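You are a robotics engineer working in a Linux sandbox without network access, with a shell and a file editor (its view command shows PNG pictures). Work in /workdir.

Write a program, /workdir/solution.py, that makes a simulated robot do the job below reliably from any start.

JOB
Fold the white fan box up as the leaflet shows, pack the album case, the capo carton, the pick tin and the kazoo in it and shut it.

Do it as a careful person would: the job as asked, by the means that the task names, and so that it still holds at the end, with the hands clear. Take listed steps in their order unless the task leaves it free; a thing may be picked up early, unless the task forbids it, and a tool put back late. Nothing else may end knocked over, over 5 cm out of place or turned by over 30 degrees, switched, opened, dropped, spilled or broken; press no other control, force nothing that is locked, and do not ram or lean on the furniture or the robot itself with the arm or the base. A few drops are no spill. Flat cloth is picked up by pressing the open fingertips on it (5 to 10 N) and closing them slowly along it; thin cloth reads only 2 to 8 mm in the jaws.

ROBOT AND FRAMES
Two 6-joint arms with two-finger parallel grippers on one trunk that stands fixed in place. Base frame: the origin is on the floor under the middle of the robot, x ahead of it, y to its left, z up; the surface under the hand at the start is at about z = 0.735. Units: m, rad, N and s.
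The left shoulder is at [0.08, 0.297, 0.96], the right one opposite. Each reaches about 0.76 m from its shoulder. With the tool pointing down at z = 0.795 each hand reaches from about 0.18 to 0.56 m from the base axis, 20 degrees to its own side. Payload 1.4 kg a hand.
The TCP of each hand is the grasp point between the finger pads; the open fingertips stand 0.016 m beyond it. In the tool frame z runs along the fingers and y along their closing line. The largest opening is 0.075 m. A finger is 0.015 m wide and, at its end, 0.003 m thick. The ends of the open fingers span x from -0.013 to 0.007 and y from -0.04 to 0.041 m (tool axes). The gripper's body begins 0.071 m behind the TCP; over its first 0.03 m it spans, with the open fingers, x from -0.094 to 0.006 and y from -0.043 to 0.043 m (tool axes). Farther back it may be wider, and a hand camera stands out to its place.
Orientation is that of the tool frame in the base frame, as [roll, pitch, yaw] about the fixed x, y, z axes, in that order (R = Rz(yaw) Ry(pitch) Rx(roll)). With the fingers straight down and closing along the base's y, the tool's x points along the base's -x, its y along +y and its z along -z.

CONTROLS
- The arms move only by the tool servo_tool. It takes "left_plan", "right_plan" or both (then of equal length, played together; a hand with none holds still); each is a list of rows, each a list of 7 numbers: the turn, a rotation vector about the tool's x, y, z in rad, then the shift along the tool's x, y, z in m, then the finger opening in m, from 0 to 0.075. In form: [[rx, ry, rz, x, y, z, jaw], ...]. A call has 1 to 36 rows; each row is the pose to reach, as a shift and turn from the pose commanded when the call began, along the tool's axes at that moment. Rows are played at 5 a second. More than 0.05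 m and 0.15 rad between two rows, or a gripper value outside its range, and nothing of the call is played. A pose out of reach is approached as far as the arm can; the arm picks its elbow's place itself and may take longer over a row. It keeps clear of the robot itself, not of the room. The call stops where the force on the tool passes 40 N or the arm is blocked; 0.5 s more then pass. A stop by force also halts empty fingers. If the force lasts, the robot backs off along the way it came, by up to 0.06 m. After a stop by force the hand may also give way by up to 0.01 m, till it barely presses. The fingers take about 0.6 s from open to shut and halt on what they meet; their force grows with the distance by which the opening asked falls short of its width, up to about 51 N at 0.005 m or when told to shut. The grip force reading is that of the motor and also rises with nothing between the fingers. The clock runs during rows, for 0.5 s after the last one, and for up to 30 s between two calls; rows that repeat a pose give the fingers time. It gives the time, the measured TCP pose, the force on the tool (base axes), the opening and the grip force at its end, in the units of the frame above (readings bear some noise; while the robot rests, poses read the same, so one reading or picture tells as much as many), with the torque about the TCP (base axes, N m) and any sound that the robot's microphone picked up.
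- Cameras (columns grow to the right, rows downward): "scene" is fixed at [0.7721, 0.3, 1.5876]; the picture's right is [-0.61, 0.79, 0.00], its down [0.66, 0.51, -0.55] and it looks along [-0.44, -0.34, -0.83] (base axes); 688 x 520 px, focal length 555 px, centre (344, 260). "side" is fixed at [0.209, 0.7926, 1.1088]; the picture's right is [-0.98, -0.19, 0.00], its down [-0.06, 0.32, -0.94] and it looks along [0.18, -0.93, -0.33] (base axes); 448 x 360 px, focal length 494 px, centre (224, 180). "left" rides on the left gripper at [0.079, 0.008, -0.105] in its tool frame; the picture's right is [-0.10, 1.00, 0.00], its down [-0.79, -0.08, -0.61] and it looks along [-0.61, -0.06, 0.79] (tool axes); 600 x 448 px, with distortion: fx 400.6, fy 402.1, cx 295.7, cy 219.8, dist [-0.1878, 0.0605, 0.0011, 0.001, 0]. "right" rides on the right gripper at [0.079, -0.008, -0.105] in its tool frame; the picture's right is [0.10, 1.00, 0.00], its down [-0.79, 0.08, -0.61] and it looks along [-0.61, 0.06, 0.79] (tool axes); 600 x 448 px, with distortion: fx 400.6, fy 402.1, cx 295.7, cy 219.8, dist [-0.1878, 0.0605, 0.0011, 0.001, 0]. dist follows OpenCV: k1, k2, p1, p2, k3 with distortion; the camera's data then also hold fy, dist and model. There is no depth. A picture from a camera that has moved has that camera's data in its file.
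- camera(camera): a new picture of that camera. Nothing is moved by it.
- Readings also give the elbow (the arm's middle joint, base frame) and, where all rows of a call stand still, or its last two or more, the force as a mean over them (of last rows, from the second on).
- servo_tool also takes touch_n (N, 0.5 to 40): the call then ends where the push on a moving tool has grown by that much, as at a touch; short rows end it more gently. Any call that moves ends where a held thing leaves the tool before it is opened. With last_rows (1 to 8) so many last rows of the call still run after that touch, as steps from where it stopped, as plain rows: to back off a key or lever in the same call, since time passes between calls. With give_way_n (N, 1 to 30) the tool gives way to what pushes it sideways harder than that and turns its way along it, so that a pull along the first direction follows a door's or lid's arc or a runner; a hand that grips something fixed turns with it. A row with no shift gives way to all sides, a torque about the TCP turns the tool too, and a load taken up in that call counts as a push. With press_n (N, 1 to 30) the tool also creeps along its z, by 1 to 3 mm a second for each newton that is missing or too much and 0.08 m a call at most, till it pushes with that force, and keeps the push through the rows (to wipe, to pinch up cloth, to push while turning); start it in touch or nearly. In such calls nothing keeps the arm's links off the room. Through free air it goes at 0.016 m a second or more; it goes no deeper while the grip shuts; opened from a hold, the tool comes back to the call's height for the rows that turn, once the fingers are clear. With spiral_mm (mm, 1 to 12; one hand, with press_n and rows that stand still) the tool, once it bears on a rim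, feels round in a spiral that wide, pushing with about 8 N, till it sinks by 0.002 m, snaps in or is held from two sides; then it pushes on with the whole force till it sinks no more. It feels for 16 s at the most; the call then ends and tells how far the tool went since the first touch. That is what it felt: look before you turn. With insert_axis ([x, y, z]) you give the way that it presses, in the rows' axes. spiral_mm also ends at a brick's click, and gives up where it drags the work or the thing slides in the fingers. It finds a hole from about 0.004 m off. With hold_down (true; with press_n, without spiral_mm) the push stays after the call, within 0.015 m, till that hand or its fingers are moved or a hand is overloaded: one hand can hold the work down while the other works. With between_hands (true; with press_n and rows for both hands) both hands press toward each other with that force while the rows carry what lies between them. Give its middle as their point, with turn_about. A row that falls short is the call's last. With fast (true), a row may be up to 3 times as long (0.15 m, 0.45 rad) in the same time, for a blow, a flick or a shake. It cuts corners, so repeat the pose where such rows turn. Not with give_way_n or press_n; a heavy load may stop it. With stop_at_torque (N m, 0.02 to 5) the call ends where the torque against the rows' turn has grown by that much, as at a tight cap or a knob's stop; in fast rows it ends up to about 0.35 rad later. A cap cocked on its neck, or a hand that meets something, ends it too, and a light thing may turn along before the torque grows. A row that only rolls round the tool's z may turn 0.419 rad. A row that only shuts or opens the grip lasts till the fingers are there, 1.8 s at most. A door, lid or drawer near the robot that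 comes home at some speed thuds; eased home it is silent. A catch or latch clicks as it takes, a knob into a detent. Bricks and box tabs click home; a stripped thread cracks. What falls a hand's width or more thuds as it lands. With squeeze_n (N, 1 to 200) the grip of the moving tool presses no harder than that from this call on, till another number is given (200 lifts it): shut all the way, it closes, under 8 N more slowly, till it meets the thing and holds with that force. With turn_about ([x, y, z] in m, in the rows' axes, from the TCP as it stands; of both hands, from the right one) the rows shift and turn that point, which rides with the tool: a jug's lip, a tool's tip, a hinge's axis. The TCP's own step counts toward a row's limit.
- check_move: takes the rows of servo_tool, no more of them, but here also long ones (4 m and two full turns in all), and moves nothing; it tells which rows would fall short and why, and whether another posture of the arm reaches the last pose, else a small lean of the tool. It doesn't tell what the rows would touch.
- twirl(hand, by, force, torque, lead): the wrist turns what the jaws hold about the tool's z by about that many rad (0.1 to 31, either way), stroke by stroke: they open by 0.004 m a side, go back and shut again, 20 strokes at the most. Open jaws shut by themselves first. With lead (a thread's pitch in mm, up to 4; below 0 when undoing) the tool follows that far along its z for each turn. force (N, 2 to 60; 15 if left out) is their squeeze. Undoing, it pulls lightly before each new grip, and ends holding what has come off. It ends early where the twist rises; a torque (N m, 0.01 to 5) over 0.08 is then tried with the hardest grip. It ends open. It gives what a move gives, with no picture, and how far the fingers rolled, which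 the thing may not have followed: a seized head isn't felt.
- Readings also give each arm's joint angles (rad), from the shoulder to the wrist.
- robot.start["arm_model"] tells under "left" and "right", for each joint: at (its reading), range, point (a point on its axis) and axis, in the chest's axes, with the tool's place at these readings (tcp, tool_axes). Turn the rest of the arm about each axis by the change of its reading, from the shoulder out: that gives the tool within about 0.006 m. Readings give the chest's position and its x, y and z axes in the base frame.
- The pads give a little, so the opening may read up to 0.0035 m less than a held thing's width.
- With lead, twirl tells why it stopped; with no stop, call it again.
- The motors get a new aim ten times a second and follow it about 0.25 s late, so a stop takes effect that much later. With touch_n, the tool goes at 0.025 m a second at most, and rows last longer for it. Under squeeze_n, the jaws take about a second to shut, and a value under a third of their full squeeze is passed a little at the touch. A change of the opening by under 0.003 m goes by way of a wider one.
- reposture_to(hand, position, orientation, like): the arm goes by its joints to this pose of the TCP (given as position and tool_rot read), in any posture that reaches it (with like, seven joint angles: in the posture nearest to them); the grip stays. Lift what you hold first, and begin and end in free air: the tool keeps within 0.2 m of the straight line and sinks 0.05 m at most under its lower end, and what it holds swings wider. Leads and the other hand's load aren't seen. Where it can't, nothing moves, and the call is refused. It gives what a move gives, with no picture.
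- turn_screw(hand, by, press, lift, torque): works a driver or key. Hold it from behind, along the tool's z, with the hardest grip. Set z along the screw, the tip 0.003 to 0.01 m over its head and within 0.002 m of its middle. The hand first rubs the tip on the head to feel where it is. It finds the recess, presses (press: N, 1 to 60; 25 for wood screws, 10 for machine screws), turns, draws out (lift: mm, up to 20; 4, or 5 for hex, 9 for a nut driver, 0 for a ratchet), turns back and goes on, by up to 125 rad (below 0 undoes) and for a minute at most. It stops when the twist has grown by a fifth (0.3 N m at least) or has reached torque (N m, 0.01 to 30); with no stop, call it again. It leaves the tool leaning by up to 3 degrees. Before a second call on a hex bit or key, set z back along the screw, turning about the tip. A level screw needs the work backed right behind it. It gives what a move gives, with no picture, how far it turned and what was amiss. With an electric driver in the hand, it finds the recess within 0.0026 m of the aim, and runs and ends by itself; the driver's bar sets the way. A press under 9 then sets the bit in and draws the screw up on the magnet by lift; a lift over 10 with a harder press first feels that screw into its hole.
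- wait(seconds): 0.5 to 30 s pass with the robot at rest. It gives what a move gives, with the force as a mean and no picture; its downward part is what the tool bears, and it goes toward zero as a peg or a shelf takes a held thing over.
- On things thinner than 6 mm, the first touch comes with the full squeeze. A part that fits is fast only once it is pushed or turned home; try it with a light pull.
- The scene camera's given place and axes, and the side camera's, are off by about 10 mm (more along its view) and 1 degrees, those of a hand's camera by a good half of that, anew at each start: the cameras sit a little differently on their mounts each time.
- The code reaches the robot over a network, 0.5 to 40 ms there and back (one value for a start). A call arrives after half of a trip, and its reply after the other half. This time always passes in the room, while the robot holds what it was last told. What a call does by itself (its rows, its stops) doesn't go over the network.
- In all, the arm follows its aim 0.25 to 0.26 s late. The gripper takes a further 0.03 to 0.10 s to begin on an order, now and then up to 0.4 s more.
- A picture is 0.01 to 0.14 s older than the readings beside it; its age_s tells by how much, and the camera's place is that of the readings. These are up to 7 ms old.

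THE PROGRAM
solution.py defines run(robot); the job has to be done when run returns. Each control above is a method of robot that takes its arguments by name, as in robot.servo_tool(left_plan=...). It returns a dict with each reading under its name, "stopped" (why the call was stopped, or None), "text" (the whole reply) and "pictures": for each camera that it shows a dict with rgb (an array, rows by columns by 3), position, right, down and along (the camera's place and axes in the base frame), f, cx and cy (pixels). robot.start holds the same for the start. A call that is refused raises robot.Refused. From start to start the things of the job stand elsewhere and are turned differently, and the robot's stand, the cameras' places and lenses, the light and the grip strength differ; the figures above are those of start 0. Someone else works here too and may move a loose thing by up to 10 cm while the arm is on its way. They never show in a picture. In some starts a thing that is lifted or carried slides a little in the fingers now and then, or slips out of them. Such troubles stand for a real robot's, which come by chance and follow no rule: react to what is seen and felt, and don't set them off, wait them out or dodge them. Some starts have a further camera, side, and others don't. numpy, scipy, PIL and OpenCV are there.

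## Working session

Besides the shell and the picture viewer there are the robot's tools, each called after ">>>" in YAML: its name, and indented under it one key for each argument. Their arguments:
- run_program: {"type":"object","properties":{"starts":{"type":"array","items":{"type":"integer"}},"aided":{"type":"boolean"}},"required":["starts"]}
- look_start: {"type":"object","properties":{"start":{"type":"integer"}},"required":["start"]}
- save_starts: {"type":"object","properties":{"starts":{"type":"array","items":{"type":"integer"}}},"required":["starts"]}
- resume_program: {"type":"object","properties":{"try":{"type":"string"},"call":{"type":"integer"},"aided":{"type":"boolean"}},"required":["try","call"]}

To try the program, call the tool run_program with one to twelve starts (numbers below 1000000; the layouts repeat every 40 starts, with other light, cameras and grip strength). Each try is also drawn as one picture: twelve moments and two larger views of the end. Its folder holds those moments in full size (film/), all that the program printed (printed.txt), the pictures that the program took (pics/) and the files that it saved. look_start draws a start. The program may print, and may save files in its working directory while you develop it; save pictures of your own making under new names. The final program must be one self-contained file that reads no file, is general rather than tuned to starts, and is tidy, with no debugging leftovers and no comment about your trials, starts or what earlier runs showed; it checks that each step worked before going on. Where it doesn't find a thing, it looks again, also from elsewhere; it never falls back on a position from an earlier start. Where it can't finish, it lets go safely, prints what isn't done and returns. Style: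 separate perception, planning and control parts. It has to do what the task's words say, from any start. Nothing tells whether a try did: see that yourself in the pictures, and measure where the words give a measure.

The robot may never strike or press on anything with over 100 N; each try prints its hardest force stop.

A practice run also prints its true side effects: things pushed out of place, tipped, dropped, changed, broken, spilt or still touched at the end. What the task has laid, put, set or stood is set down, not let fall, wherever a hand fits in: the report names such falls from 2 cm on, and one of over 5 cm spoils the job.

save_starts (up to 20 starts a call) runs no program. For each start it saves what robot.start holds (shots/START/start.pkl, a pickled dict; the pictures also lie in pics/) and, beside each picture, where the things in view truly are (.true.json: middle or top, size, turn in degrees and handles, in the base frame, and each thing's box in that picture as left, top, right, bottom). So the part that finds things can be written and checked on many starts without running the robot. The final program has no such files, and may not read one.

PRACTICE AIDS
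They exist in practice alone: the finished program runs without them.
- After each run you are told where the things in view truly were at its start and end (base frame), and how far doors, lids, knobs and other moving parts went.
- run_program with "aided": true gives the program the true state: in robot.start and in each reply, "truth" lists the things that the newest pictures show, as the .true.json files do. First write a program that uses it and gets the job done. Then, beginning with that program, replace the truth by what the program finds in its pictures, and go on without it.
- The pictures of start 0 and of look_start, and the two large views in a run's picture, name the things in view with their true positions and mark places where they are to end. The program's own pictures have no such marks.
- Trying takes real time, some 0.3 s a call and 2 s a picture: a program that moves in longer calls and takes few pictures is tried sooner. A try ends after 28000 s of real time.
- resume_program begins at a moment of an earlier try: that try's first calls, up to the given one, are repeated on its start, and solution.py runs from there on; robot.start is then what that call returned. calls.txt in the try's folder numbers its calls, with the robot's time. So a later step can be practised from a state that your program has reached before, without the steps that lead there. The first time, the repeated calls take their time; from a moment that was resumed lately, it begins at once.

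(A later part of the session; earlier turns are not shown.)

```bash
cd /workdir; wc -l src/*.py dev/harness.py dev/x_roll.py; cat solution.py; cat dev/x_roll.py; cat dev/harness.py
```

```text
   154 src/a_geometry.py
   134 src/b_arm.py
   116 src/c_box.py
   445 src/e_vision.py
   110 src/f_room.py
    94 src/g_tracker.py
   111 src/h_ways.py
   521 src/i_styles.py
   264 src/j_planner.py
   149 src/k_control.py
   241 src/l_worker.py
   249 src/m_job.py
    96 dev/harness.py
    23 dev/x_roll.py
  2707 total
import sys; sys.path.insert(0,'/workdir/dev')
import harness,x_roll,numpy as np
def variant(go,r,Way,polar,job):
    roll=r.roll(); go('r60',roll[:4]+[Way(rows=2)])
    f=r.inner_finger; m=lambda z,F,t=0,**k: r.way(77.5,z,t,r.tip(),(0,-F),**k)
    B=lambda z,t,w,F,**k: r.way(84,z,t,r.tip(w/2),F,jaw=w,gliding=True,**k)
    go('B',[B(44,-28,48,(-4,-4),rows=5),Way(rows=2)])
    go('p',[B(42,-15,45,(-4,-10),rows=4),Way(rows=1)])
    go('p',[B(38,0,44,(-4,-10),rows=4),Way(rows=1)])
    job.do((job.holder,[Way(pushes=[],rows=2),Way(jaw=14,rows=3)])); go('free',[Way(rows=1)])
    go('d',[B(16,0,44,(-2,-5),rows=6),Way(rows=1)])
    go('c16',[B(14,0,16,(-2,-2),rows=10),Way(rows=1)])
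    go('c12',[B(14,0,12,(-2,-2),rows=4),Way(rows=1)])
    go('c8',[Way(jaw=8.5,rows=5,gliding=True),Way(rows=3)])
    go('open',[Way(jaw=30,pushes=[],rows=4)])
def run(robot): harness.launch(robot,resume='/workdir/runs/063_start0/inner_wall.pkl',hook=x_roll.make(variant))
import harness,os
from harness import print,truth_state,SH
import numpy as np
def make(variant):
  def hook(job,J,P):
    from m_job import Way,polar,inverse,apply
    self=job
    def st(tag,roller):
        tb,tf=truth_state(P.th); t=inverse(job.tracker.box)@job.rig.measured('left'); w=job.rig.width('left')
        print(tag,'A',apply(t,roller.tip(-w/2)).round(),'w%.1f g%.0f'%(w,job.rig.grip_force('left')),'F',(np.array(job.rig.readings['left_contact_force'])@job.tracker.box[:3,:3]).round(),' '.join(f'{SH[n]}={tf[n]:.1f}' for n in('front wall','wall top','inner wall','far wall','far front ear','near wall','near front ear')))
    def roll_inner_wall():
        roller, holder = self.get_ready(self.planner.stages["inner wall"][0])
        holder, held = self.hold_near_wall(holder)
        self.do((holder, holder.press(held, 93 - holder.angle, 5)))
        self.tracker.expect({"near wall": (90, 3)}); self.tracker.unsettle(4, 1.5)
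        self.look(roller.hand); self.rig.view('scene')
        grip, angle = self.grip_on_box(holder), self.angle("front wall")
        def go(tag,ways,squeeze=None): self.do((roller,ways),squeeze=squeeze); self.follow(holder,grip); st(tag,roller)
        go('up',roller.stand_up(angle))
        job.holder=holder; variant(go,roller,Way,polar,job)
        raise SystemExit
    job.roll_inner_wall=roll_inner_wall
  return hook
"""development wrapper: logging, truth comparison, checkpoints"""
import sys,pickle,time,traceback,types,os,shutil,glob
import numpy as np
np.set_printoptions(precision=1,suppress=True,linewidth=200)
TN={'far wall':'left side','near wall':'right side','far front ear':'left front ear','far back ear':'left back ear','near front ear':'right front ear','near back ear':'right back ear','far wing':'left lid wing','near wing':'right lid wing','flap':'lid flap','front wall':'front wall','wall top':'wall top','inner wall':'inner wall','back wall':'back wall','lid':'lid'}
SH={'far wall':'FS','near wall':'NS','far front ear':'ffe','far back ear':'fbe','near front ear':'nfe','near back ear':'nbe','far wing':'fw','near wing':'nw','flap':'F','front wall':'FW','wall top':'WT','inner wall':'IW','back wall':'BW','lid':'L','base':'T'}
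def truth_state(th):
    b=th.get('white fan box')
    if not b: return None,{}
    yaw=(b['yaw'])%360-180; t=b.get('tilt',0); f={n:th['white fan box '+m]['now'] for n,m in TN.items() if 'now' in th.get('white fan box '+m,{})}
    f['base']=t if t>3 else 0
    if 'back wall' in f: f['back wall']-=f['base']
    back=81.5*(1-np.cos(np.radians(f['base'])))
    return np.array([b['centre'][0]*1e3-np.sin(np.radians(yaw))*back,b['centre'][1]*1e3+np.cos(np.radians(yaw))*back,yaw]),f
import builtins
TRACE=[]
def print(*a):
    if not TRACE: TRACE.append(open('trace.txt','w'))
    builtins.print(*a,file=TRACE[0],flush=True)
class Proxy:
    def __init__(s,robot): s.r=robot; s.start=robot.start; s.Refused=robot.Refused; s.n=0; s.th={}; s.calls=[]; s.note(robot.start)
    def note(s,r): s.th.update({t['name']:t for t in r.get('truth',[])}); s.now={t['name'] for t in r.get('truth',[])}
    def __getattr__(s,name):
        def call(**k):
            r=getattr(s.r,name)(**k); s.n+=1; s.note(r)
            fr=[f'{f.name}:{f.lineno}' for f in traceback.extract_stack()[:-1] if f.filename.endswith(('m_job.py','n_pack.py'))][-1:]
            s.calls.append(dict(n=s.n,name=name,at=fr,r={a:b for a,b in r.items() if a not in('pictures','truth')},truth=truth_state(s.th),aim={h:s.job.rig.aimed(h).tool for h in('left','right')} if hasattr(s,'job') and 'job' in s.__dict__ else None,box=s.job.tracker.box if 'job' in s.__dict__ else None,belief=s.job.tracker.belief.mean.copy() if 'job' in s.__dict__ else None))
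            for l in r.get('text','').split('\n'):
                if l.startswith(('stopped','heard')) or 'out of reach' in l: print(f'  [{s.n}]',fr,l[:150])
            return r
        return call
def launch(robot,resume=None,until=None,cheat=False,hook=None,verbose=0,patience=99,calls=9999):
    os.makedirs('src',exist_ok=True)
    for f in glob.glob('/workdir/src/*.py'): shutil.copy(f,'src')
    sys.path.insert(0,os.path.abspath('src')); sys.dont_write_bytecode=True
    import m_job as J
    P=Proxy(robot); looks=[]
    if resume:
        st=pickle.load(open(resume,'rb')); P.start=dict(robot.start,**st['readings']); P.start['pictures']={c:None for c in st['cams']}; P.n=st['n']; P.th=st['th']
    job=J.Job(P); P.job=job
    if resume:
        job.tracker.__dict__.update(st['tracker']); job.rig.arms=st['arms']; job.planner.room=st['room']; job.planner.maps=st['maps'] if st.get('ver')==VER() else {}
        job.list_steps_order=st['order']; job.planner.stages={n:job.planner.stages[n] for n in (*[o for o in st['order'] if o in job.planner.stages],*job.planner.stages)}
        keep=dict(job.planner.stages); al={s[0]:s for s in job.list_steps()}; job.planner.stages=keep; job.steps=[al[n] for n in al if n not in st['done']]
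        for k,v in st.get('extra',{}).items(): setattr(job,k,v)
    done=list(st['done']) if resume else []
    T=job.tracker; correct=T.correct
    def logged(views,doubts=()):
        before=pickle.dumps(T.__dict__ and {k:v for k,v in T.__dict__.items() if not callable(v)}); ok=correct(views,doubts); tb,tf=truth_state(P.th)
        looks.append(dict(n=P.n,tracker=before,views=[(v.camera,v.src) for v in views],doubts=doubts,truth=(tb,tf),ok=ok,th=dict(P.th)))
        f=T.folds; last=logged.__dict__.setdefault('last',{}); ch=[n for n in f if abs(f[n]-last.get(n,0))>4 or (n in tf and abs(f[n]-tf[n])>4 and abs(f[n]-tf[n]-last.get('e'+n,0))>2)]
        for n in ch: last[n]=f[n]; last['e'+n]=f[n]-tf.get(n,f[n])
        e=T.belief['box']-tb if tb is not None else np.zeros(3); jump=np.abs(e-last.get('e',np.zeros(3)))*[1,1,2]; last['e']=e
        if ch or not ok or jump.max()>3 or verbose: print(f" [{P.n}] {'+'.join(v.camera[0]+v.camera[1]*(v.camera[0]=='s') for v in views)} {'' if ok else 'LOST '}box {T.belief['box'].round().astype(int)} e{e}",' '.join(f"{SH[n]}={f[n]:.0f}"+(f"/{tf[n]:.0f}" if n in tf else '') for n in ch))
        if cheat and tb is not None:
            for n in tf:
                if abs(f[n]-tf[n])>9: T.belief.reset(n,tf[n],3); print('   cheat',n)
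        return ok
    T.correct=logged
    def view(camera):
        pic=P.camera(camera=camera)['pictures'][camera]; v=J.View(camera,pic,job.rig.readings); import cv2
        v.src=({k:(cv2.imencode('.png',np.asarray(x))[1] if k=='rgb' else x) for k,x in pic.items()},{k:x for k,x in job.rig.readings.items() if k not in('pictures','truth')}); return v
    job.rig.view=view
    insist=job.insist
    def step(name,skill,tries):
        pickle.dump(dict(tracker={k:v for k,v in T.__dict__.items() if not callable(v)},arms=job.rig.arms,room=job.planner.room,maps=job.planner.maps,ver=VER(),order=list(job.planner.stages),done=list(done),n=P.n,th=P.th,cams=job.fixed_cameras,readings={k:x for k,x in job.rig.readings.items() if k not in('pictures','truth')},extra={k:getattr(job,k) for k in('goods',) if hasattr(job,k)}),open(name.replace(' ','_')+'.pkl','wb'))
        if name==until: raise SystemExit
        print(f'{name} @{P.n} t{job.rig.readings.get("time",0):.0f}')
        def tried(n):
            count.append(1)
            if len(count)>patience+{'wall':3,'wing':5,'flap':3}.get(n.split()[-1],0)*(n not in('front wall','back wall','inner wall'))+(n=='inner wall') or P.n>calls: print('impatient'); raise SystemExit
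            try: return skill(n)
            except J.Interrupted as e: print('  interrupted:',str(e)[:60]); raise
        count=[]
        insist(name,tried,tries); done.append(name)
    job.insist=step
    carry=job.carry
    def carried(goal): print('  carry to',goal); carry(goal)
    job.carry=carried
    gr=job.get_ready
    def ready(task):
        parts=gr(task); d=' '.join(describe(p) for p in parts)
        if d!=ready.__dict__.get('d'): print('  ',d)
        ready.d=d; return parts
    job.get_ready=ready
    if hook: hook(job,J,P)
    try: job.work()
    except SystemExit: pass
    except Exception as e: m=('EXC',repr(e),[f'{f.name}:{f.lineno}' for f in traceback.extract_tb(e.__traceback__)][2:]); print(*m); builtins.print(*m)
    finally: pickle.dump(dict(looks=looks,calls=P.calls),open('log.pkl','wb')); print('end @',P.n)
def describe(p):
    s=f'{type(p).__name__}-{p.hand[0]}'
    if hasattr(p,'stance'): return s+f'(f{p.stance.facing} l{p.stance.lean:.0f})'
    a=p.axes; return s+'(y%.0f %.0f %.0f)'%(np.degrees(np.arctan2(-a[0,1],a[1,1])),*np.degrees(np.arcsin(a[:2,2])))
def VER():
    import hashlib; return hashlib.md5(b''.join(open(f'/workdir/src/{n}.py','rb').read() for n in('i_styles','j_planner'))).hexdigest()
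```

```bash
cd /workdir; cat src/m_job.py
```

```text
from l_worker import *
# ======================================================================================================================
# Skills: folding
# ======================================================================================================================

STANDING = {"far wall": 70, "near wall": 66, "far wing": 83, "near wing": 83, "flap": 56}


class BoxFolder(Worker):
    def angle(self, name):
        return self.tracker.folds[name]

    def lift(self, task, name):
        """Raises a flat or nearly flat panel by some degrees."""
        lifter, = self.get_ready(task)
        angle = self.angle(name)
        self.foresee({name: (angle + 12, 4)}, {name: (angle, 2)}, {name: (angle + 24, 5)}, shift=5)
        if angle < 5:
            lifter = self.lift_flat(lifter)
        else:
            squeeze, press, pull = lifter.loads(angle)
            self.do((lifter, lifter.take_raised_edge(angle, press, pull)), squeeze=squeeze)
            self.await_grip(lifter, 3)
            self.do((lifter, lifter.further_swing(angle) + [Way(rows=12)]))
        self.do((lifter, lifter.let_go()), squeeze=FULL_SQUEEZE)
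        self.look(lifter.hand)
        return self.angle(name) > angle + 4

    def felt_x(self, part, contact):
        return part.stance.locate(inverse(self.tracker.box) @ self.rig.measured(part.hand), contact)[0]

    def lift_flat(self, lifter):
        outer = lifter.outer(lifter.opening)
        self.do((lifter, lifter.touch_edge()), squeeze=FULL_SQUEEZE)
        for by in (5, 10, 15):
            if self.felt_x(lifter, outer) > lifter.reach - 1.5:
                self.do((lifter, lifter.nudge_edge(by)))
        self.do((lifter, lifter.take_flat_edge(self.felt_x(lifter, outer))), squeeze=lifter.SQUEEZE)
        width = self.rig.width(lifter.hand)
        if self.await_grip(lifter, lifter.SQUEEZE - 5) and width > lifter.reach:
            width = self.rig.width(lifter.hand)
            lifter = lifter.moved(self.felt_x(lifter, lifter.outer(width)) - lifter.reach)
            self.do((lifter, lifter.first_swing(width) + [Way(rows=12)]))
        return lifter

    def bend(self, task, name):
        """Bends a raised panel over so far that it stays up."""
        bender, = self.get_ready(task)
        angle, is_wall = self.angle(name), "wall" in name
        self.foresee({name: (77 if is_wall else 65, 6)}, {name: (angle, 3)}, {name: (52, 7)})
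        self.do((bender, bender.take_raised_edge(angle, 11, 1) + bender.stand_up(angle)), squeeze=8)
        self.do((bender, bender.pinch()), squeeze=30)
        self.await_grip(bender, 15)
        self.do((bender, bender.bend()), squeeze=40)
        self.rig.wait(10 if is_wall else 2)
        self.do((bender, bender.let_go()), squeeze=FULL_SQUEEZE)
        self.look(bender.hand)
        return self.angle(name) > angle + 4

    def overfold(self, task, name):
        folder, = self.get_ready(task)
        angle = self.angle(name)
        self.foresee({name: (89, 6)}, {name: (angle, 3)}, {name: (112, 8)})
        self.do((folder, folder.close_in()), squeeze=9)
        if self.await_grip(folder, 6) and self.rig.width(folder.hand) > 35:
            width = self.rig.arms[folder.hand].jaw = self.rig.width(folder.hand)
            folder = folder.moved(self.felt_x(folder, folder.outer(width)) - 1.5)
            self.do((folder, folder.fold_over(1.5 - width)), squeeze=FULL_SQUEEZE)
            self.rig.wait(6)
        self.do((folder, folder.let_go()), squeeze=FULL_SQUEEZE)
        self.look(folder.hand)
        return self.angle(name) > angle + 4

    def stand_panel_up(self, name):
        """One move toward a standing side wall, wing or flap. Tells whether it stands."""
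        tasks, angle = self.planner.stages[name], self.angle(name)
        phase = int(np.searchsorted((30, 55)[:len(tasks) - 1], angle))
        self.make_room(name, tasks[phase:])
        (self.lift, self.bend, self.overfold)[phase](tasks[phase], name)
        return self.angle(name) > STANDING[name]

    def fold_ear(self, name):
        self.make_room(name, self.planner.stages[name])
        sweeper, holder = self.get_ready(self.planner.stages[name][0])
        angle, wall = self.angle(name), PANELS[name].parent
        lean = self.angle(wall)
        behind = sweeper.get_behind(angle, lean)
        self.foresee({name: (83, 6), wall: (lean - 2, 5)}, *({name: (a, 9)} for a in (angle, 30, 57, 105)))
        self.do((holder, holder.press()), (sweeper, behind[:1]))
        self.do((sweeper, behind + sweeper.sweep(angle, lean)))
        self.rig.wait(7)
        self.do((sweeper, sweeper.let_go(lean)))
        self.do((holder, holder.let_go()))
        self.look(sweeper.hand, holder.hand)
        if self.angle(name) < 74:
            self.failed.append(sweeper)
        return self.angle(name) >= 74

    def hold_near_wall(self, holder):
        """Returns the holder for the wall as it stands, and its pose in the box frame."""
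        holder = holder.for_folds(self.tracker.folds)
        self.pinch(holder)
        return holder, inverse(self.tracker.box) @ self.rig.aimed(holder.hand).tool

    def raise_front_wall(self, stage):
        self.make_room(stage, self.planner.stages[stage])
        scooper, holder = self.get_ready(self.planner.stages[stage][0])
        holder, held = self.hold_near_wall(holder)
        grip = self.grip_on_box(holder)
        self.foresee({"front wall": (45, 7), "wall top": (2, 2), "inner wall": (2, 2)},
                     {"front wall": (0, 3)}, {"front wall": (22, 9)}, shift=6)
        self.do((holder, holder.roll(held)))
        self.do((scooper, scooper.reach_under()))
        self.do((holder, holder.press(held, 3, 6)), (scooper, [scooper.at_angle(18, rows=6)]))
        self.follow(holder, grip)
        self.do((scooper, scooper.raise_wall() + [Way(rows=15)]))
        self.follow(holder, grip)
        self.do((scooper, scooper.let_go()))
        self.do((holder, holder.let_go()))
        self.look(scooper.hand, holder.hand)
        return self.angle("front wall") > 25

    def roll_inner_wall(self):
        roller, holder = self.get_ready(self.planner.stages["inner wall"][0])
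        holder, held = self.hold_near_wall(holder)
        self.do((holder, holder.press(held, 93 - holder.angle, 5)))
        self.tracker.expect({"near wall": (90, 3)})
        self.tracker.unsettle(4, 1.5)
        if not self.look(roller.hand):
            return
        grip, angle = self.grip_on_box(holder), self.angle("front wall")
        rolled = {"front wall": (92, 2), "wall top": (76, 5), "inner wall": (102, 5), "far wall": (87, 4), "near wall": (88, 2),
                  "far front ear": (88, 2), "near front ear": (88, 2)}
        self.foresee(rolled, *({"front wall": (front, 9), "wall top": (top, 12), "inner wall": (inner, 15), "far wall": (78, 5),
                                "near wall": (80, 5)} for front, top, inner in ((48, 3, 3), (55, 25, 30), (65, 30, 65))))
        roll = roller.roll()
        for ways in (roller.stand_up(angle), roll[:3], roll[3:] + [Way(rows=12)], roller.descend(), roller.close()):
            self.do((roller, ways))
            self.follow(holder, grip)
        self.do((roller, roller.let_go()))
        self.do((holder, replace_angle(holder, 89).let_go()))
        self.look(roller.hand, holder.hand)

    def lock_front(self, stage):
        """Rolls the inner wall in and presses its tabs into their slots, which is heard."""
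        tasks = self.planner.stages[stage]
        self.make_room(stage, tasks)
        if self.angle("wall top") + self.angle("inner wall") < 160:
            self.roll_inner_wall()
            return False
        presser, = self.get_ready(tasks[1])
        self.foresee({"wall top": (82, 2), "inner wall": (96, 2), "front wall": (92, 1)}, shift=2)
        self.rig.heard = ""
        self.do((presser, presser.press(23)))
        self.do((presser, presser.let_go()))
        return "click" in self.rig.heard

    def fold_back_wall(self, stage):
        self.make_room(stage, self.planner.stages[stage])
        tilter, holder = self.get_ready(self.planner.stages[stage][0])
        self.foresee({"base": (36, 5)}, {"base": (0, 2)}, {"base": (18, 7)}, shift=6)
        self.do((holder, holder.press()), (tilter, tilter.touch()))
        self.do((tilter, tilter.tilt()))
        self.rig.wait(6)
        self.do((tilter, tilter.let_go()))
        self.do((holder, [holder.at(2), Way(shifted(holder.at(75).tool, -80 * Y))]))
        self.look("scene", holder.hand)
        return self.angle("base") > 22

    def set_tray_down(self, stage):
        self.make_room(stage, self.planner.stages[stage])
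        leveller, = self.get_ready(self.planner.stages[stage][0])
        angle = self.angle("base")
        self.foresee({"base": (0, 0.3), "back wall": (34, 5)}, {"base": (angle, 4), "back wall": (0, 0.3)}, shift=8)
        self.do((leveller, leveller.push_down(angle)))
        self.look("scene", leveller.hand)
        return self.angle("base") < 5

    def shut_lid(self, stage):
        self.make_room(stage, self.planner.stages[stage])
        tucker, pusher = self.get_ready(self.planner.stages[stage][0])
        wall = self.angle("back wall")
        self.foresee({"back wall": (89, 2), "lid": (92, 2), "flap": (87, 2), "far wing": (90, 2), "near wing": (90, 2)},
                     *({"back wall": (back, 8), "lid": (lid, 10), "flap": (66, 8)} for back, lid in ((45, 5), (50, 45), (75, 75))))
        self.do((tucker, tucker.hold()), (pusher, [pusher.hover(wall), pusher.behind(wall, 35, stride=20)]))
        self.do((pusher, pusher.raise_lid(wall)), (tucker, tucker.brace()))
        self.do((tucker, tucker.stand_back()))
        self.do((pusher, [pusher.lower(55)]))
        for v, push in ((84, 2), (76, 5), (68, 5.5)):
            self.do((tucker, [tucker.before_flap(v, 88, (-push, -0.2 * push), rows=4)]),
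                    (pusher, [pusher.lower(55, (0.8 * push, -3.5 - 0.3 * push))]))
        for lid, z, press in ((61, 80, 7), (67, 72, 8), (73, 68, 10), (79, 68, 12)):
            self.do((tucker, [tucker.before_flap(67, z, (-5.5, 0), rows=4)]), (pusher, [pusher.lower(lid, (4.5, -press))]))
        self.do((tucker, tucker.withdraw()), (pusher, [pusher.lower(82, (0, -6))]))
        self.do((pusher, pusher.press_shut() + [Way(rows=12)]))
        self.do((pusher, [Way(pushes=[]), raised(pusher.press_shut()[0], 110)]))
        self.look("scene", pusher.hand)
        return self.angle("lid") > 85


def replace_angle(pincher, angle):
    return pincher.for_folds({pincher.name: angle})


# ======================================================================================================================
# The job
# ======================================================================================================================

class Job(BoxFolder):
    def __init__(self, robot):
        super().__init__(robot)
        self.steps = None

    def list_steps(self):
        walls = sorted(WALLS_UP, key=lambda name: -self.planner.rate(self.planner.stages[name], self.tracker.belief["box"]))
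        self.planner.stages = {name: self.planner.stages[name] for name in (*walls, *self.planner.stages)}
        return ([(name, self.stand_panel_up, 12) for name in walls] + [(name, self.fold_ear, 5) for name in EARS]
                + [("front wall", self.raise_front_wall, 4), ("inner wall", self.lock_front, 8), ("back wall", self.fold_back_wall, 4)]
                + [(name, self.stand_panel_up, 12) for name in ("near wing", "far wing", "flap")]
                + [("tray", self.set_tray_down, 4), ("lid", self.shut_lid, 3)])

    def insist(self, name, skill, tries):
        """Repeats a skill until it tells that its step is done."""
        for _ in range(tries):
            try:
                if skill(name):
                    return
            except Interrupted:
                self.failed += self.busy
                self.back_off()
                self.look("scene", *HANDS)
        raise Unfinished(f"the step with the {name} didn't succeed")

    def work(self):
        if self.steps is None:
            self.survey()
            self.steps = self.list_steps()
        while self.steps:
            self.insist(*self.steps[0])
            del self.steps[0]
        self.go_to({})


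def run(robot):
    job = Job(robot)
    try:
        job.work()
    except Unfinished as reason:
        print(f"Stopped: {reason}.")
```

```bash
cd /workdir; cat src/i_styles.py
```

```text
from h_ways import *
# ======================================================================================================================
# Planning: the parts that a hand can play. Their paths are in the box frame.
# ======================================================================================================================

WALLS_UP = {"far wall": 77, "near wall": 77}


class Part:
    """One hand's share in a step, done in one style. The lower its cost, the better the style."""
    hand = ""
    cost = 0.0
    works = ()       # the panels that it moves
    footing = ()     # points that need the table under them

    def hover(self):
        """Where the hand waits and looks before it begins."""
        raise NotImplementedError

    def preview(self):
        """The ways that stand for its whole path."""
        raise NotImplementedError


class Looker(Part):
    """Points the hand's camera at a spot, from a height of the fingertips."""

    def __init__(self, hand, spot, axes, height, cost=0.0):
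        self.hand, self.cost = hand, cost
        sight, camera = axes @ [-0.61, 0, 0.79], axes @ [79, 0, -121]
        self.tool = placed(axes, TIP_Z * Z, np.array([*spot, 0]) + sight * (height + camera[2]) / sight[2] - camera)

    def hover(self):
        return Way(self.tool, [], WIDEST)

    def preview(self):
        return [self.hover()]


class StancePart(Part):
    def __init__(self, stance, cost=0.0):
        self.stance, self.hand, self.cost = stance, stance.hand, cost
        self.way, self.tip, self.push = stance.way, stance.tip, stance.push


PANEL_REACH = {"far wall": 53.5, "near wall": 53.5, "far wing": 44.9, "near wing": 44.9, "flap": 44.2}


class Folder(StancePart):
    """Folds a panel with one hand: the inner finger presses beside the crease, the outer one works on the panel."""

    def __init__(self, name, stance, cost=0.0):
        super().__init__(stance, cost)
        self.name, self.works, self.reach = name, (name,), PANEL_REACH[name]
        self.opening = min(WIDEST, self.reach + 21.5)
        self.footing = [apply(stance.frame, (-12, 0, 0))]

    def moved(self, shift):
        """The same for a crease that was felt to lie farther out."""
        return type(self)(self.name, replace(self.stance, frame=self.stance.frame @ pose(position=shift * X)))

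    def inner(self, opening):
        return self.tip(-opening / 2)

    def outer(self, opening):
        return self.tip(opening / 2)

    def hover(self):
        return self.way(-11, 75, 0, self.inner(self.opening), jaw=self.opening, pushes=[])

    def take_raised_edge(self, angle, press, pull):
        wide, opening = self.inner(self.opening), self.reach * cos(angle) + 5
        return [self.way(-11, 8, -1, wide, stride=22), self.way(-11, 2, -1, wide, (0, -press)),
                self.way(-5, 2, -1, self.inner(opening), (-pull, -press), jaw=20, rows=7)]


class Lifter(Folder):
    """Lifts a panel a little by the friction of its edge on the outer finger."""
    PRESS, PULL, SQUEEZE = 19, 7, 12

    def touch_edge(self):
        outer = self.outer(self.opening)
        return [self.way(self.reach + 8, 8, -6, outer, stride=22), self.way(self.reach + 8, 0, -6, outer, (0, -1.5), rows=2),
                self.way(self.reach - 3, 0, -6, outer, (-2.5, -1.5), rows=3)]

    def nudge_edge(self, by):
        return [self.way(self.reach - 3 - by, 0, -6, self.outer(self.opening), rows=2)]

    def take_flat_edge(self, x):
        """Shifts the weight from the outer finger, which stands at x, to the inner one while the jaws close."""
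        ways = [self.way(x, 0, -4.5, self.outer(self.opening), (-3, -self.PRESS))]
        for number in range(8):
            share, jaw = (number + 1) / 8, self.opening - 3.5 * (number // 2 + 1)
            width = max(jaw, self.opening - 9)
            pushes = [self.push(-3 - (self.PULL - 3) * share, -self.PRESS * (1 - share), self.outer(width)),
                      self.push(0, -self.PRESS * share, self.inner(width))]
            ways.append(self.way(x, 0, 4 * share - 4.5, self.outer(width), pushes=pushes, jaw=jaw, rows=1))
        return ways

    def swing(self, angle, inner_x, squeeze, loads, gains):
        """Tilts the hand about the inner fingertip, so that the outer pad carries the edge up by the gains.

        loads are the press and the pull on the box at the beginning and at the end.
        """
        height, ways = self.reach * sin(angle), []
        for gain, (press, pull) in zip(gains, np.linspace(*loads, len(gains) + 1)[1:]):
            now = angle + gain
            edge = polar(self.reach, now) - [inner_x, 0]
            width = np.sqrt(edge @ edge - height ** 2)
            tilt = angle_of(*edge) - angle_of(width, height)
            normal = squeeze + (pull * cos(tilt) + press * sin(tilt)) / 2
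            friction = (230 / self.reach * min(1, gain / 8) - normal * sin(now - tilt)) / cos(now - tilt)
            on_edge = polar(-normal, tilt) + polar(friction, tilt + 90)
            pushes = [self.push(*(-on_edge - [pull, press]), self.inner(width)),
                      self.push(*on_edge, self.outer(width) - height * Z)]
            ways.append(self.way(inner_x, 2, tilt - 1, self.inner(width), pushes=pushes, jaw=20, rows=1))
        return ways

    def first_swing(self, width):
        return self.swing(0, self.reach - width, self.SQUEEZE, ((self.PRESS, self.PULL), (16, 3)), range(3, 34, 3))

    @staticmethod
    def loads(angle):
        """Squeeze, press and pull for a panel that is up by this angle already."""
        return [np.interp(angle, (5, 20), values) for values in ((11, 8), (17, 12), (5, 1))]

    def further_swing(self, angle):
        squeeze, press, pull = self.loads(angle)
        return self.swing(angle, -4, squeeze, ((press, pull), (12, 1)), range(4, 45, 4))

    def let_go(self):
        return [self.way(-10, 6, 22, self.inner(self.opening), jaw=self.opening, pushes=[], rows=4), self.hover()]

    def preview(self):
        return [self.hover(), self.take_flat_edge(self.reach)[0], self.first_swing(self.reach + 13)[-1],
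                self.further_swing(12)[-1]]


class Bender(Folder):
    """Stands a raised panel up, pinches it at its crease and bends it over."""

    def stand_up(self, angle):
        return [self.way(-2, 2, 15, self.inner(self.reach * cos(angle) + 2), (0, -11), rows=4)]

    def pinch(self):
        return [self.way(-2, 3, 18, self.tip(), (0, -7), jaw=0, rows=8)]

    def pinched(self, tilt, **options):
        return self.way(*(polar(6, 90 + tilt) + [0, 1.2]), tilt, self.tip(), **options)

    def bend(self):
        pushes = [self.push(4, 0, self.tip()), self.push(-4, -4, self.tip() - 40 * Z)]
        return [self.pinched(30, force=(0, -4)), self.pinched(47 if "wall" in self.name else 30, pushes=pushes, rows=4)]

    def let_go(self):
        return [self.pinched(-5, force=(0, -1)), Way(jaw=30, rows=3), self.way(10, 80, -5, self.tip(), pushes=[])]

    def preview(self):
        return [self.hover(), self.take_raised_edge(35, 11, 1)[-1], replace(self.bend()[-1], jaw=3), self.let_go()[0]]


class Overfolder(Folder):
    """Presses a standing panel almost flat on its neighbour, so that it springs back to upright."""
    PRESS, RADIUS = 20, 27

    def __init__(self, name, stance, cost=0.0):
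        super().__init__(name, stance, cost)
        self.stand = -self.reach

    def hover(self):
        return self.way(self.stand, 70, 0, self.inner(WIDEST), jaw=WIDEST, pushes=[])

    def close_in(self):
        return [self.way(self.stand, 10, 0, self.inner(WIDEST), stride=20),
                self.way(self.stand, 2, 0, self.inner(WIDEST), (0, -self.PRESS)),
                self.way(self.stand, 2, 2, self.inner(2 - self.stand), (0, -self.PRESS), jaw=25, rows=7)]

    def fold_over(self, inner_x):
        ways = []
        for angle in (90, 105, 120, 135, 148, 158):
            span = polar(self.RADIUS, angle) + [1.5 * sin(angle) - inner_x, 0]
            width, on_panel = length(span), polar(230 / self.RADIUS * min(1, (angle - 60) / 50), angle + 90)
            pushes = [self.push(*(-on_panel - [0, self.PRESS]), self.inner(width)), self.push(*on_panel, self.outer(width))]
            ways.append(self.way(inner_x, 2, angle_of(*span), self.inner(width), pushes=pushes, jaw=width,
                                 rows=6 if angle == 90 else 3, gliding=True))
        return ways

    def let_go(self):
        wide = self.inner(WIDEST)
        return [self.way(self.stand, 4, 25, wide, jaw=WIDEST, pushes=[], rows=6, gliding=True),
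                self.way(self.stand, 6, 5, wide), self.hover()]

    def preview(self):
        return [self.hover(), self.close_in()[1], *self.fold_over(self.stand)[1::2]]


def lowest_tip(axes):
    """The point of the shut fingertips that comes down first."""
    points = grid((-8, 6), (-4, 4), [TIP_Z])
    weights = np.exp(-points @ axes[2] + TIP_Z * axes[2, 2])
    return weights @ points / weights.sum()


class Presser(Part):
    """Holds the box down with the shut fingertips."""

    def __init__(self, hand, spot, axes, force, cost=0.0):
        self.hand, self.spot, self.axes, self.force, self.cost = hand, spot, axes, force, cost
        self.footing = [np.array([*spot, 0])]

    def at(self, height, force=0.0, **options):
        tip = lowest_tip(self.axes)
        return Way(placed(self.axes, tip, (*self.spot, height)), [(-force * Z, tip)], **options)

    def hover(self):
        return self.at(95, jaw=SHUT)

    def press(self):
        return [self.at(10, stride=22), self.at(2, self.force)]

    def let_go(self):
        return [self.at(2), self.hover()]

    def preview(self):
        return [self.hover(), self.press()[-1]]


SHUT_BLADE = np.vstack([finger_points(SHUT, sign, np.arange(TIP_Z, -56, -3)) for sign in (-1, 1)]) - TIP_Z * Z


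class Sweeper(Part):
    """Sweeps an ear round its crease with the shut fingertips."""
    RADIUS = 46
    # The ear's angle, how far its wall gives way and the height of the fingertips.
    SWEEP = ((20, 9, 20), (45, 10, 28), (70, 8, 35), (95, 1, 35), (115, -5, 33), (135, -5, 30), (140, -5, 30))

    def __init__(self, hand, name, axes):
        self.hand, self.name, self.axes = hand, name, axes
        self.works = (PANELS[name].parent,)
        self.side, self.end = PANELS[self.works[0]].outward[0], PANELS[name].outward[1]
        overhangs = [self.overhang(angle, WALLS_UP[self.works[0]] + 3, 21) / 30 for angle in (10, 45, 80)]
        self.cost = np.maximum(overhangs, 0.2) @ [12, 8, 2] - 4.4

    def directions(self, angle, wall):
        """Up the ear's crease, from it along the ear, and the way that the ear moves."""
        inward = np.array([-self.side * sin(wall), 0, cos(wall)])
        return (np.array([self.side * cos(wall), 0, sin(wall)]), cos(angle) * self.end * Y + sin(angle) * inward,
                cos(angle) * inward - sin(angle) * self.end * Y)

    def overhang(self, angle, wall, height):
        """How far the fingers stand out toward the ear, below its top edge."""
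        up, _, onward = self.directions(angle, wall)
        blade = SHUT_BLADE @ self.axes.T
        return (blade[blade @ up < 51.5 - height] @ onward).max()

    def at(self, angle, wall, height, **options):
        up, along, onward = self.directions(angle, wall)
        point = np.array([self.side * SIDE_CREASE, self.end * EAR_CREASE, CARD / 2]) + height * up + self.RADIUS * along
        return Way(placed(self.axes, TIP_Z * Z, point - (self.overhang(angle, wall, height) + CARD / 2) * onward), **options)

    def hover(self):
        return raised(self.at(-15, WALLS_UP[self.works[0]], 18), 70, jaw=SHUT, pushes=[])

    def get_behind(self, angle, wall):
        behind = self.at(angle - 17, wall, 18, stride=20)
        return [raised(behind, 55), behind]

    def sweep(self, angle, wall):
        return [self.at(ear, min(wall + give, 91), height, stride=15) for ear, give, height in self.SWEEP if ear > angle]

    def let_go(self, wall):
        clear = self.at(78, wall - 1, 35)
        return [self.at(115, wall - 5, 33), clear, raised(clear, 55)]

    def preview(self):
        wall = WALLS_UP[self.works[0]]
        return [self.hover(), self.at(-17, wall, 18), *self.sweep(0, wall)[1::2]]


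class Pincher(StancePart):
    """Pinches a standing wall or wing, to hold the box or to slide it."""

    def __init__(self, name, angle, stance, cost=0.0):
        super().__init__(stance, cost)
        self.name, self.angle, self.works = name, angle, (name,)

    def for_folds(self, folds):
        return type(self)(self.name, folds[self.name], self.stance)

    def at(self, radius, angle, force=None, **options):
        return self.way(*(polar(radius, angle) + [0, CARD / 2]), angle - 90, self.tip(), force, **options)

    def hover(self):
        return self.at(90, self.angle, jaw=45, pushes=[])

    def take(self):
        return [self.at(17, self.angle, stride=22), self.at(17, self.angle + 2, jaw=0, rows=6)]

    def let_go(self):
        return [Way(pushes=[], rows=2), self.at(17, self.angle, jaw=38, rows=3), self.hover()]

    def preview(self):
        return [self.hover(), self.take()[-1]]


class WallHolder(Pincher):
    """Holds the near wall while the other hand works on the front."""

    @staticmethod
    def roll(tool):
        """Rolls the box about its far side, which lifts the front edge off the table."""
        return [Way(hinged(SIDE_CREASE * X, Y, 16) @ tool)]

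    def press(self, tool, turn_by, rows):
        """Presses the wall down on the table and turns it inward."""
        return [Way(hinged(PANELS[self.name].pivot, Y, turn_by) @ tool, [(-10 * Z, self.tip())], rows=rows)]

    def preview(self):
        tool = self.take()[-1].tool
        return [self.hover(), replace(self.roll(tool)[0], jaw=3), *self.press(tool, 12, 1)]


FRONT_REACH = 110.5


class FrontWorker(StancePart):
    """Pushes the front wall, with the inner wall that hangs on it, round its crease."""
    TILT = -35

    def behind_edge(self, v, z, force=None, **options):
        return self.way(v, z, self.TILT, self.tip(-8) - 18 * Z, force, **options)

    def at_angle(self, angle, rows=2):
        force = polar(-np.interp(angle, (20, 55), (4, 0)), angle) + polar(2.1, angle + 90)
        return self.behind_edge(*(polar(FRONT_REACH, angle) + [END_CREASE, 0]), force, rows=rows)

    def inner_finger(self, v, z, tilt, opening, force, rows):
        return self.way(v, z, tilt, self.tip(-opening / 2), force, jaw=opening, rows=rows, gliding=True)


class Scooper(FrontWorker):
    """Gets under the lifted front edge and raises the front wall."""
    works = ("front wall",)

    def hover(self):
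        return self.behind_edge(212, 95, jaw=SHUT, pushes=[])

    def reach_under(self):
        return [self.behind_edge(212, 25, stride=20), self.behind_edge(190, 25, (-2, 0), stride=12)]

    def raise_wall(self):
        return [self.at_angle(angle) for angle in (25, 33, 42, 52, 62)] + [
            self.inner_finger(106, 85, -32, SHUT, (-2.3, 0.6), 3), self.inner_finger(84, 84, -32, SHUT, (-3, 0), 4)]

    def let_go(self):
        return [self.inner_finger(106, 85, -32, SHUT, (-1, 0), 3), self.behind_edge(160, 90, (0, 0), rows=4),
                self.behind_edge(190, 100)]

    def preview(self):
        return [self.hover(), self.reach_under()[0], self.at_angle(42), self.raise_wall()[-1]]


class Roller(FrontWorker):
    """Rolls the inner wall over the ears and down into the box."""
    works = ("front wall",)
    ROLL = ((15, -30, 8, 0), (30, -28, 9, 0), (45, -25, 10, 1), (60, -22, 11, 2), (75, -18, 12, 3), (90, -14, 13, 3))

    def hover(self):
        return self.behind_edge(195, 115, jaw=SHUT, pushes=[])

    def stand_up(self, angle):
        behind = self.behind_edge(*(polar(FRONT_REACH + 14, angle - 8) + [END_CREASE, 0]), stride=20)
        return [behind] + [self.at_angle(a) for a in np.arange(angle + 5, 63, 10)] + [
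            self.inner_finger(106, 80, -32, 25, (-2.3, 0.6), 4), self.inner_finger(84, 77, -32, 56, (-2.5, 0), 5)]

    def roll(self):
        return [self.inner_finger(*(polar(27, 90 + angle) + [80, 57]), tilt, 56,
                                  polar(push, 180 + angle) + polar(drag, 90 + angle), 2)
                for angle, tilt, push, drag in self.ROLL]

    def descend(self):
        return [self.inner_finger(46, z, tilt, 66, (0, -press), 5) for z, tilt, press in ((54, -3, 10), (35, 0, 6), (12, 0, 4))]

    def close(self):
        return [self.way(77.5, 12, 0, self.tip(), (0, -5), jaw=16, rows=10, gliding=True),
                Way(pushes=[], jaw=12, rows=3), Way(jaw=8.5, rows=5, gliding=True), Way(rows=3)]

    def let_go(self):
        return [Way(jaw=30, rows=3), self.way(77.5, 90, 0, self.tip())]

    def preview(self):
        return [self.hover(), self.stand_up(45)[-1], self.roll()[-1], self.descend()[-1], self.let_go()[-1]]


class TopPresser(StancePart):
    """Presses on the top of the front wall with the shut fingertips."""
    works = ("front wall",)

    def __init__(self, stance, tilt, cost=0.0):
        super().__init__(stance, cost)
        self.tilt = tilt

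    def at(self, v, z, force=None, **options):
        return self.way(v, z, self.tilt, self.tip(np.clip(-self.tilt, -4, 4)), force, **options)

    def hover(self):
        return self.at(77, 110, jaw=SHUT, pushes=[])

    def press(self, force):
        return [self.at(77, 66, stride=15), Way(rows=2), self.at(77, 56, (0, -8), rows=4), self.at(77, 56, (0, -force), rows=9)]

    def let_go(self):
        return [Way(pushes=[], rows=5), self.hover()]

    def preview(self):
        return [self.hover(), self.press(22)[-1]]


class Tilter(StancePart):
    """Pushes the tray up about the back crease, which folds the back wall while the lid stays on the table."""
    works = ("base",)
    TILT = -45

    def at(self, angle, gap=0.0, push=6.0, **options):
        lever = polar(164.5 + gap, angle) + polar(30, angle + 90)
        heading = angle_of(*lever)
        force = polar(-push, heading) + polar(1.45 * min(1, angle / 10) * (push > 0), heading + 90)
        return self.way(*(lever + [-END_CREASE, 1.5]), self.TILT, self.tip(-4), force, **options)

    def hover(self):
        return raised(self.at(0, 22, 0), 65, jaw=SHUT, pushes=[])

    def touch(self):
        return [self.at(0, 22, 0, stride=20), Way(rows=6), self.at(0, 3, 0, rows=2), self.at(0, rows=4)]

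    def tilt(self):
        return [self.at(angle, rows=2) for angle in (5, 10, 16, 23, 30, 38, 46, 54, 62, 70, 78, 86)]

    def let_go(self):
        return [self.at(angle, push=3, rows=2) for angle in (78, 70, 62, 54, 47)] + [self.at(47, 5, 0, rows=2), self.at(47, 45, 0)]

    def preview(self):
        return [self.hover(), self.at(0, 22, 0), self.at(40), self.at(86), self.let_go()[-1]]


class Leveller(StancePart):
    """Pushes the tilted tray down by the top of its front wall."""
    works = ("base",)

    def at(self, angle, height, **options):
        return self.way(*(polar(160, angle) + polar(height, angle + 90) + [-END_CREASE, 1.5]), -25, self.tip(), **options)

    def hover(self, angle=34):
        return self.at(angle, 90, jaw=SHUT, pushes=[])

    def push_down(self, angle):
        return [self.hover(angle), Way(rows=2), self.at(angle, 55, stride=10),
                *(self.at(a, 55, rows=2) for a in np.linspace(angle, 0, 8)[1:]), self.at(0, 115)]

    def preview(self):
        return [self.hover(), self.at(20, 55), self.at(0, 55)]


class LidPusher(StancePart):
    """Pushes the lid from behind, up and over the tray."""
    works = ("back wall",)
    RADIUS = 70

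    def behind(self, wall, gap=0.0, **options):
        """Behind the lid's outer edge, for a back wall at this angle."""
        return self.way(-END_CREASE - 206 * cos(wall) + 14 - gap, 206 * sin(wall) - 25, 45, self.tip(4), **options)

    def on_lid(self, lid, radius, wall=90, tilt=45, force=None, **options):
        along, onward = polar(1, 180 - wall - lid), polar(1, 90 - wall - lid)
        point = polar(53.7, 180 - wall) + [-END_CREASE, 1.5] + radius * along - 1.5 * onward
        if np.ndim(force) == 0:
            force = (force or 220 / radius) * (onward - min(0.6, cos(lid) / sin(max(lid, 1))) * along)
        return self.way(*point, tilt, self.tip(4), force, **options)

    def hover(self, wall=34):
        return raised(self.behind(wall, 45), 50, jaw=SHUT, pushes=[])

    def raise_lid(self, wall):
        return ([self.behind(angle, stride=15) for angle in np.arange(wall, 62, 7)]
                + [self.on_lid(0, 120, angle, force=1, stride=15) for angle in (70, 80, 90)]
                + [self.on_lid(*stage, stride=12) for stage in ((5, 112), (12, 102), (20, 92), (27, 84), (35, 76))]
                + [self.lower(45)])

    def lower(self, lid, force=None):
        return self.on_lid(lid, self.RADIUS, tilt=40, force=force, rows=4)

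    def press_shut(self):
        return [self.on_lid(90, self.RADIUS, tilt=35, force=14, rows=8)]

    def preview(self):
        return [self.hover(), self.behind(34, 35), self.on_lid(0, 120), self.lower(45), self.lower(55, (5, -5)),
                self.lower(79, (5.5, -12)), self.press_shut()[0]]


class Tucker(TopPresser):
    """Holds the tray down while the lid comes up, then tucks the flap in behind the front wall."""
    works = ("front wall", "back wall")

    def hold(self):
        return [self.at(79, 64, stride=15), self.at(79, 56, (0, -12))]

    def brace(self):
        return [self.at(79, 56, (-3, -12), rows=10)]

    def before_flap(self, v, z, force=None, **options):
        return self.way(v, z, -16, self.tip(-4), force, **options)

    def stand_back(self):
        return [Way(pushes=[], rows=3), self.at(95, 70), self.before_flap(108, 88)]

    def withdraw(self):
        return [self.before_flap(80, 68, (0, 0), rows=4), self.before_flap(125, 90), self.before_flap(190, 130)]

    def preview(self):
        return [self.hover(), self.hold()[-1], self.brace()[0], self.brace()[0], self.before_flap(67, 88, (-6, -1)),
                self.before_flap(66, 66, (-6, 0)), self.withdraw()[-1]]
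```

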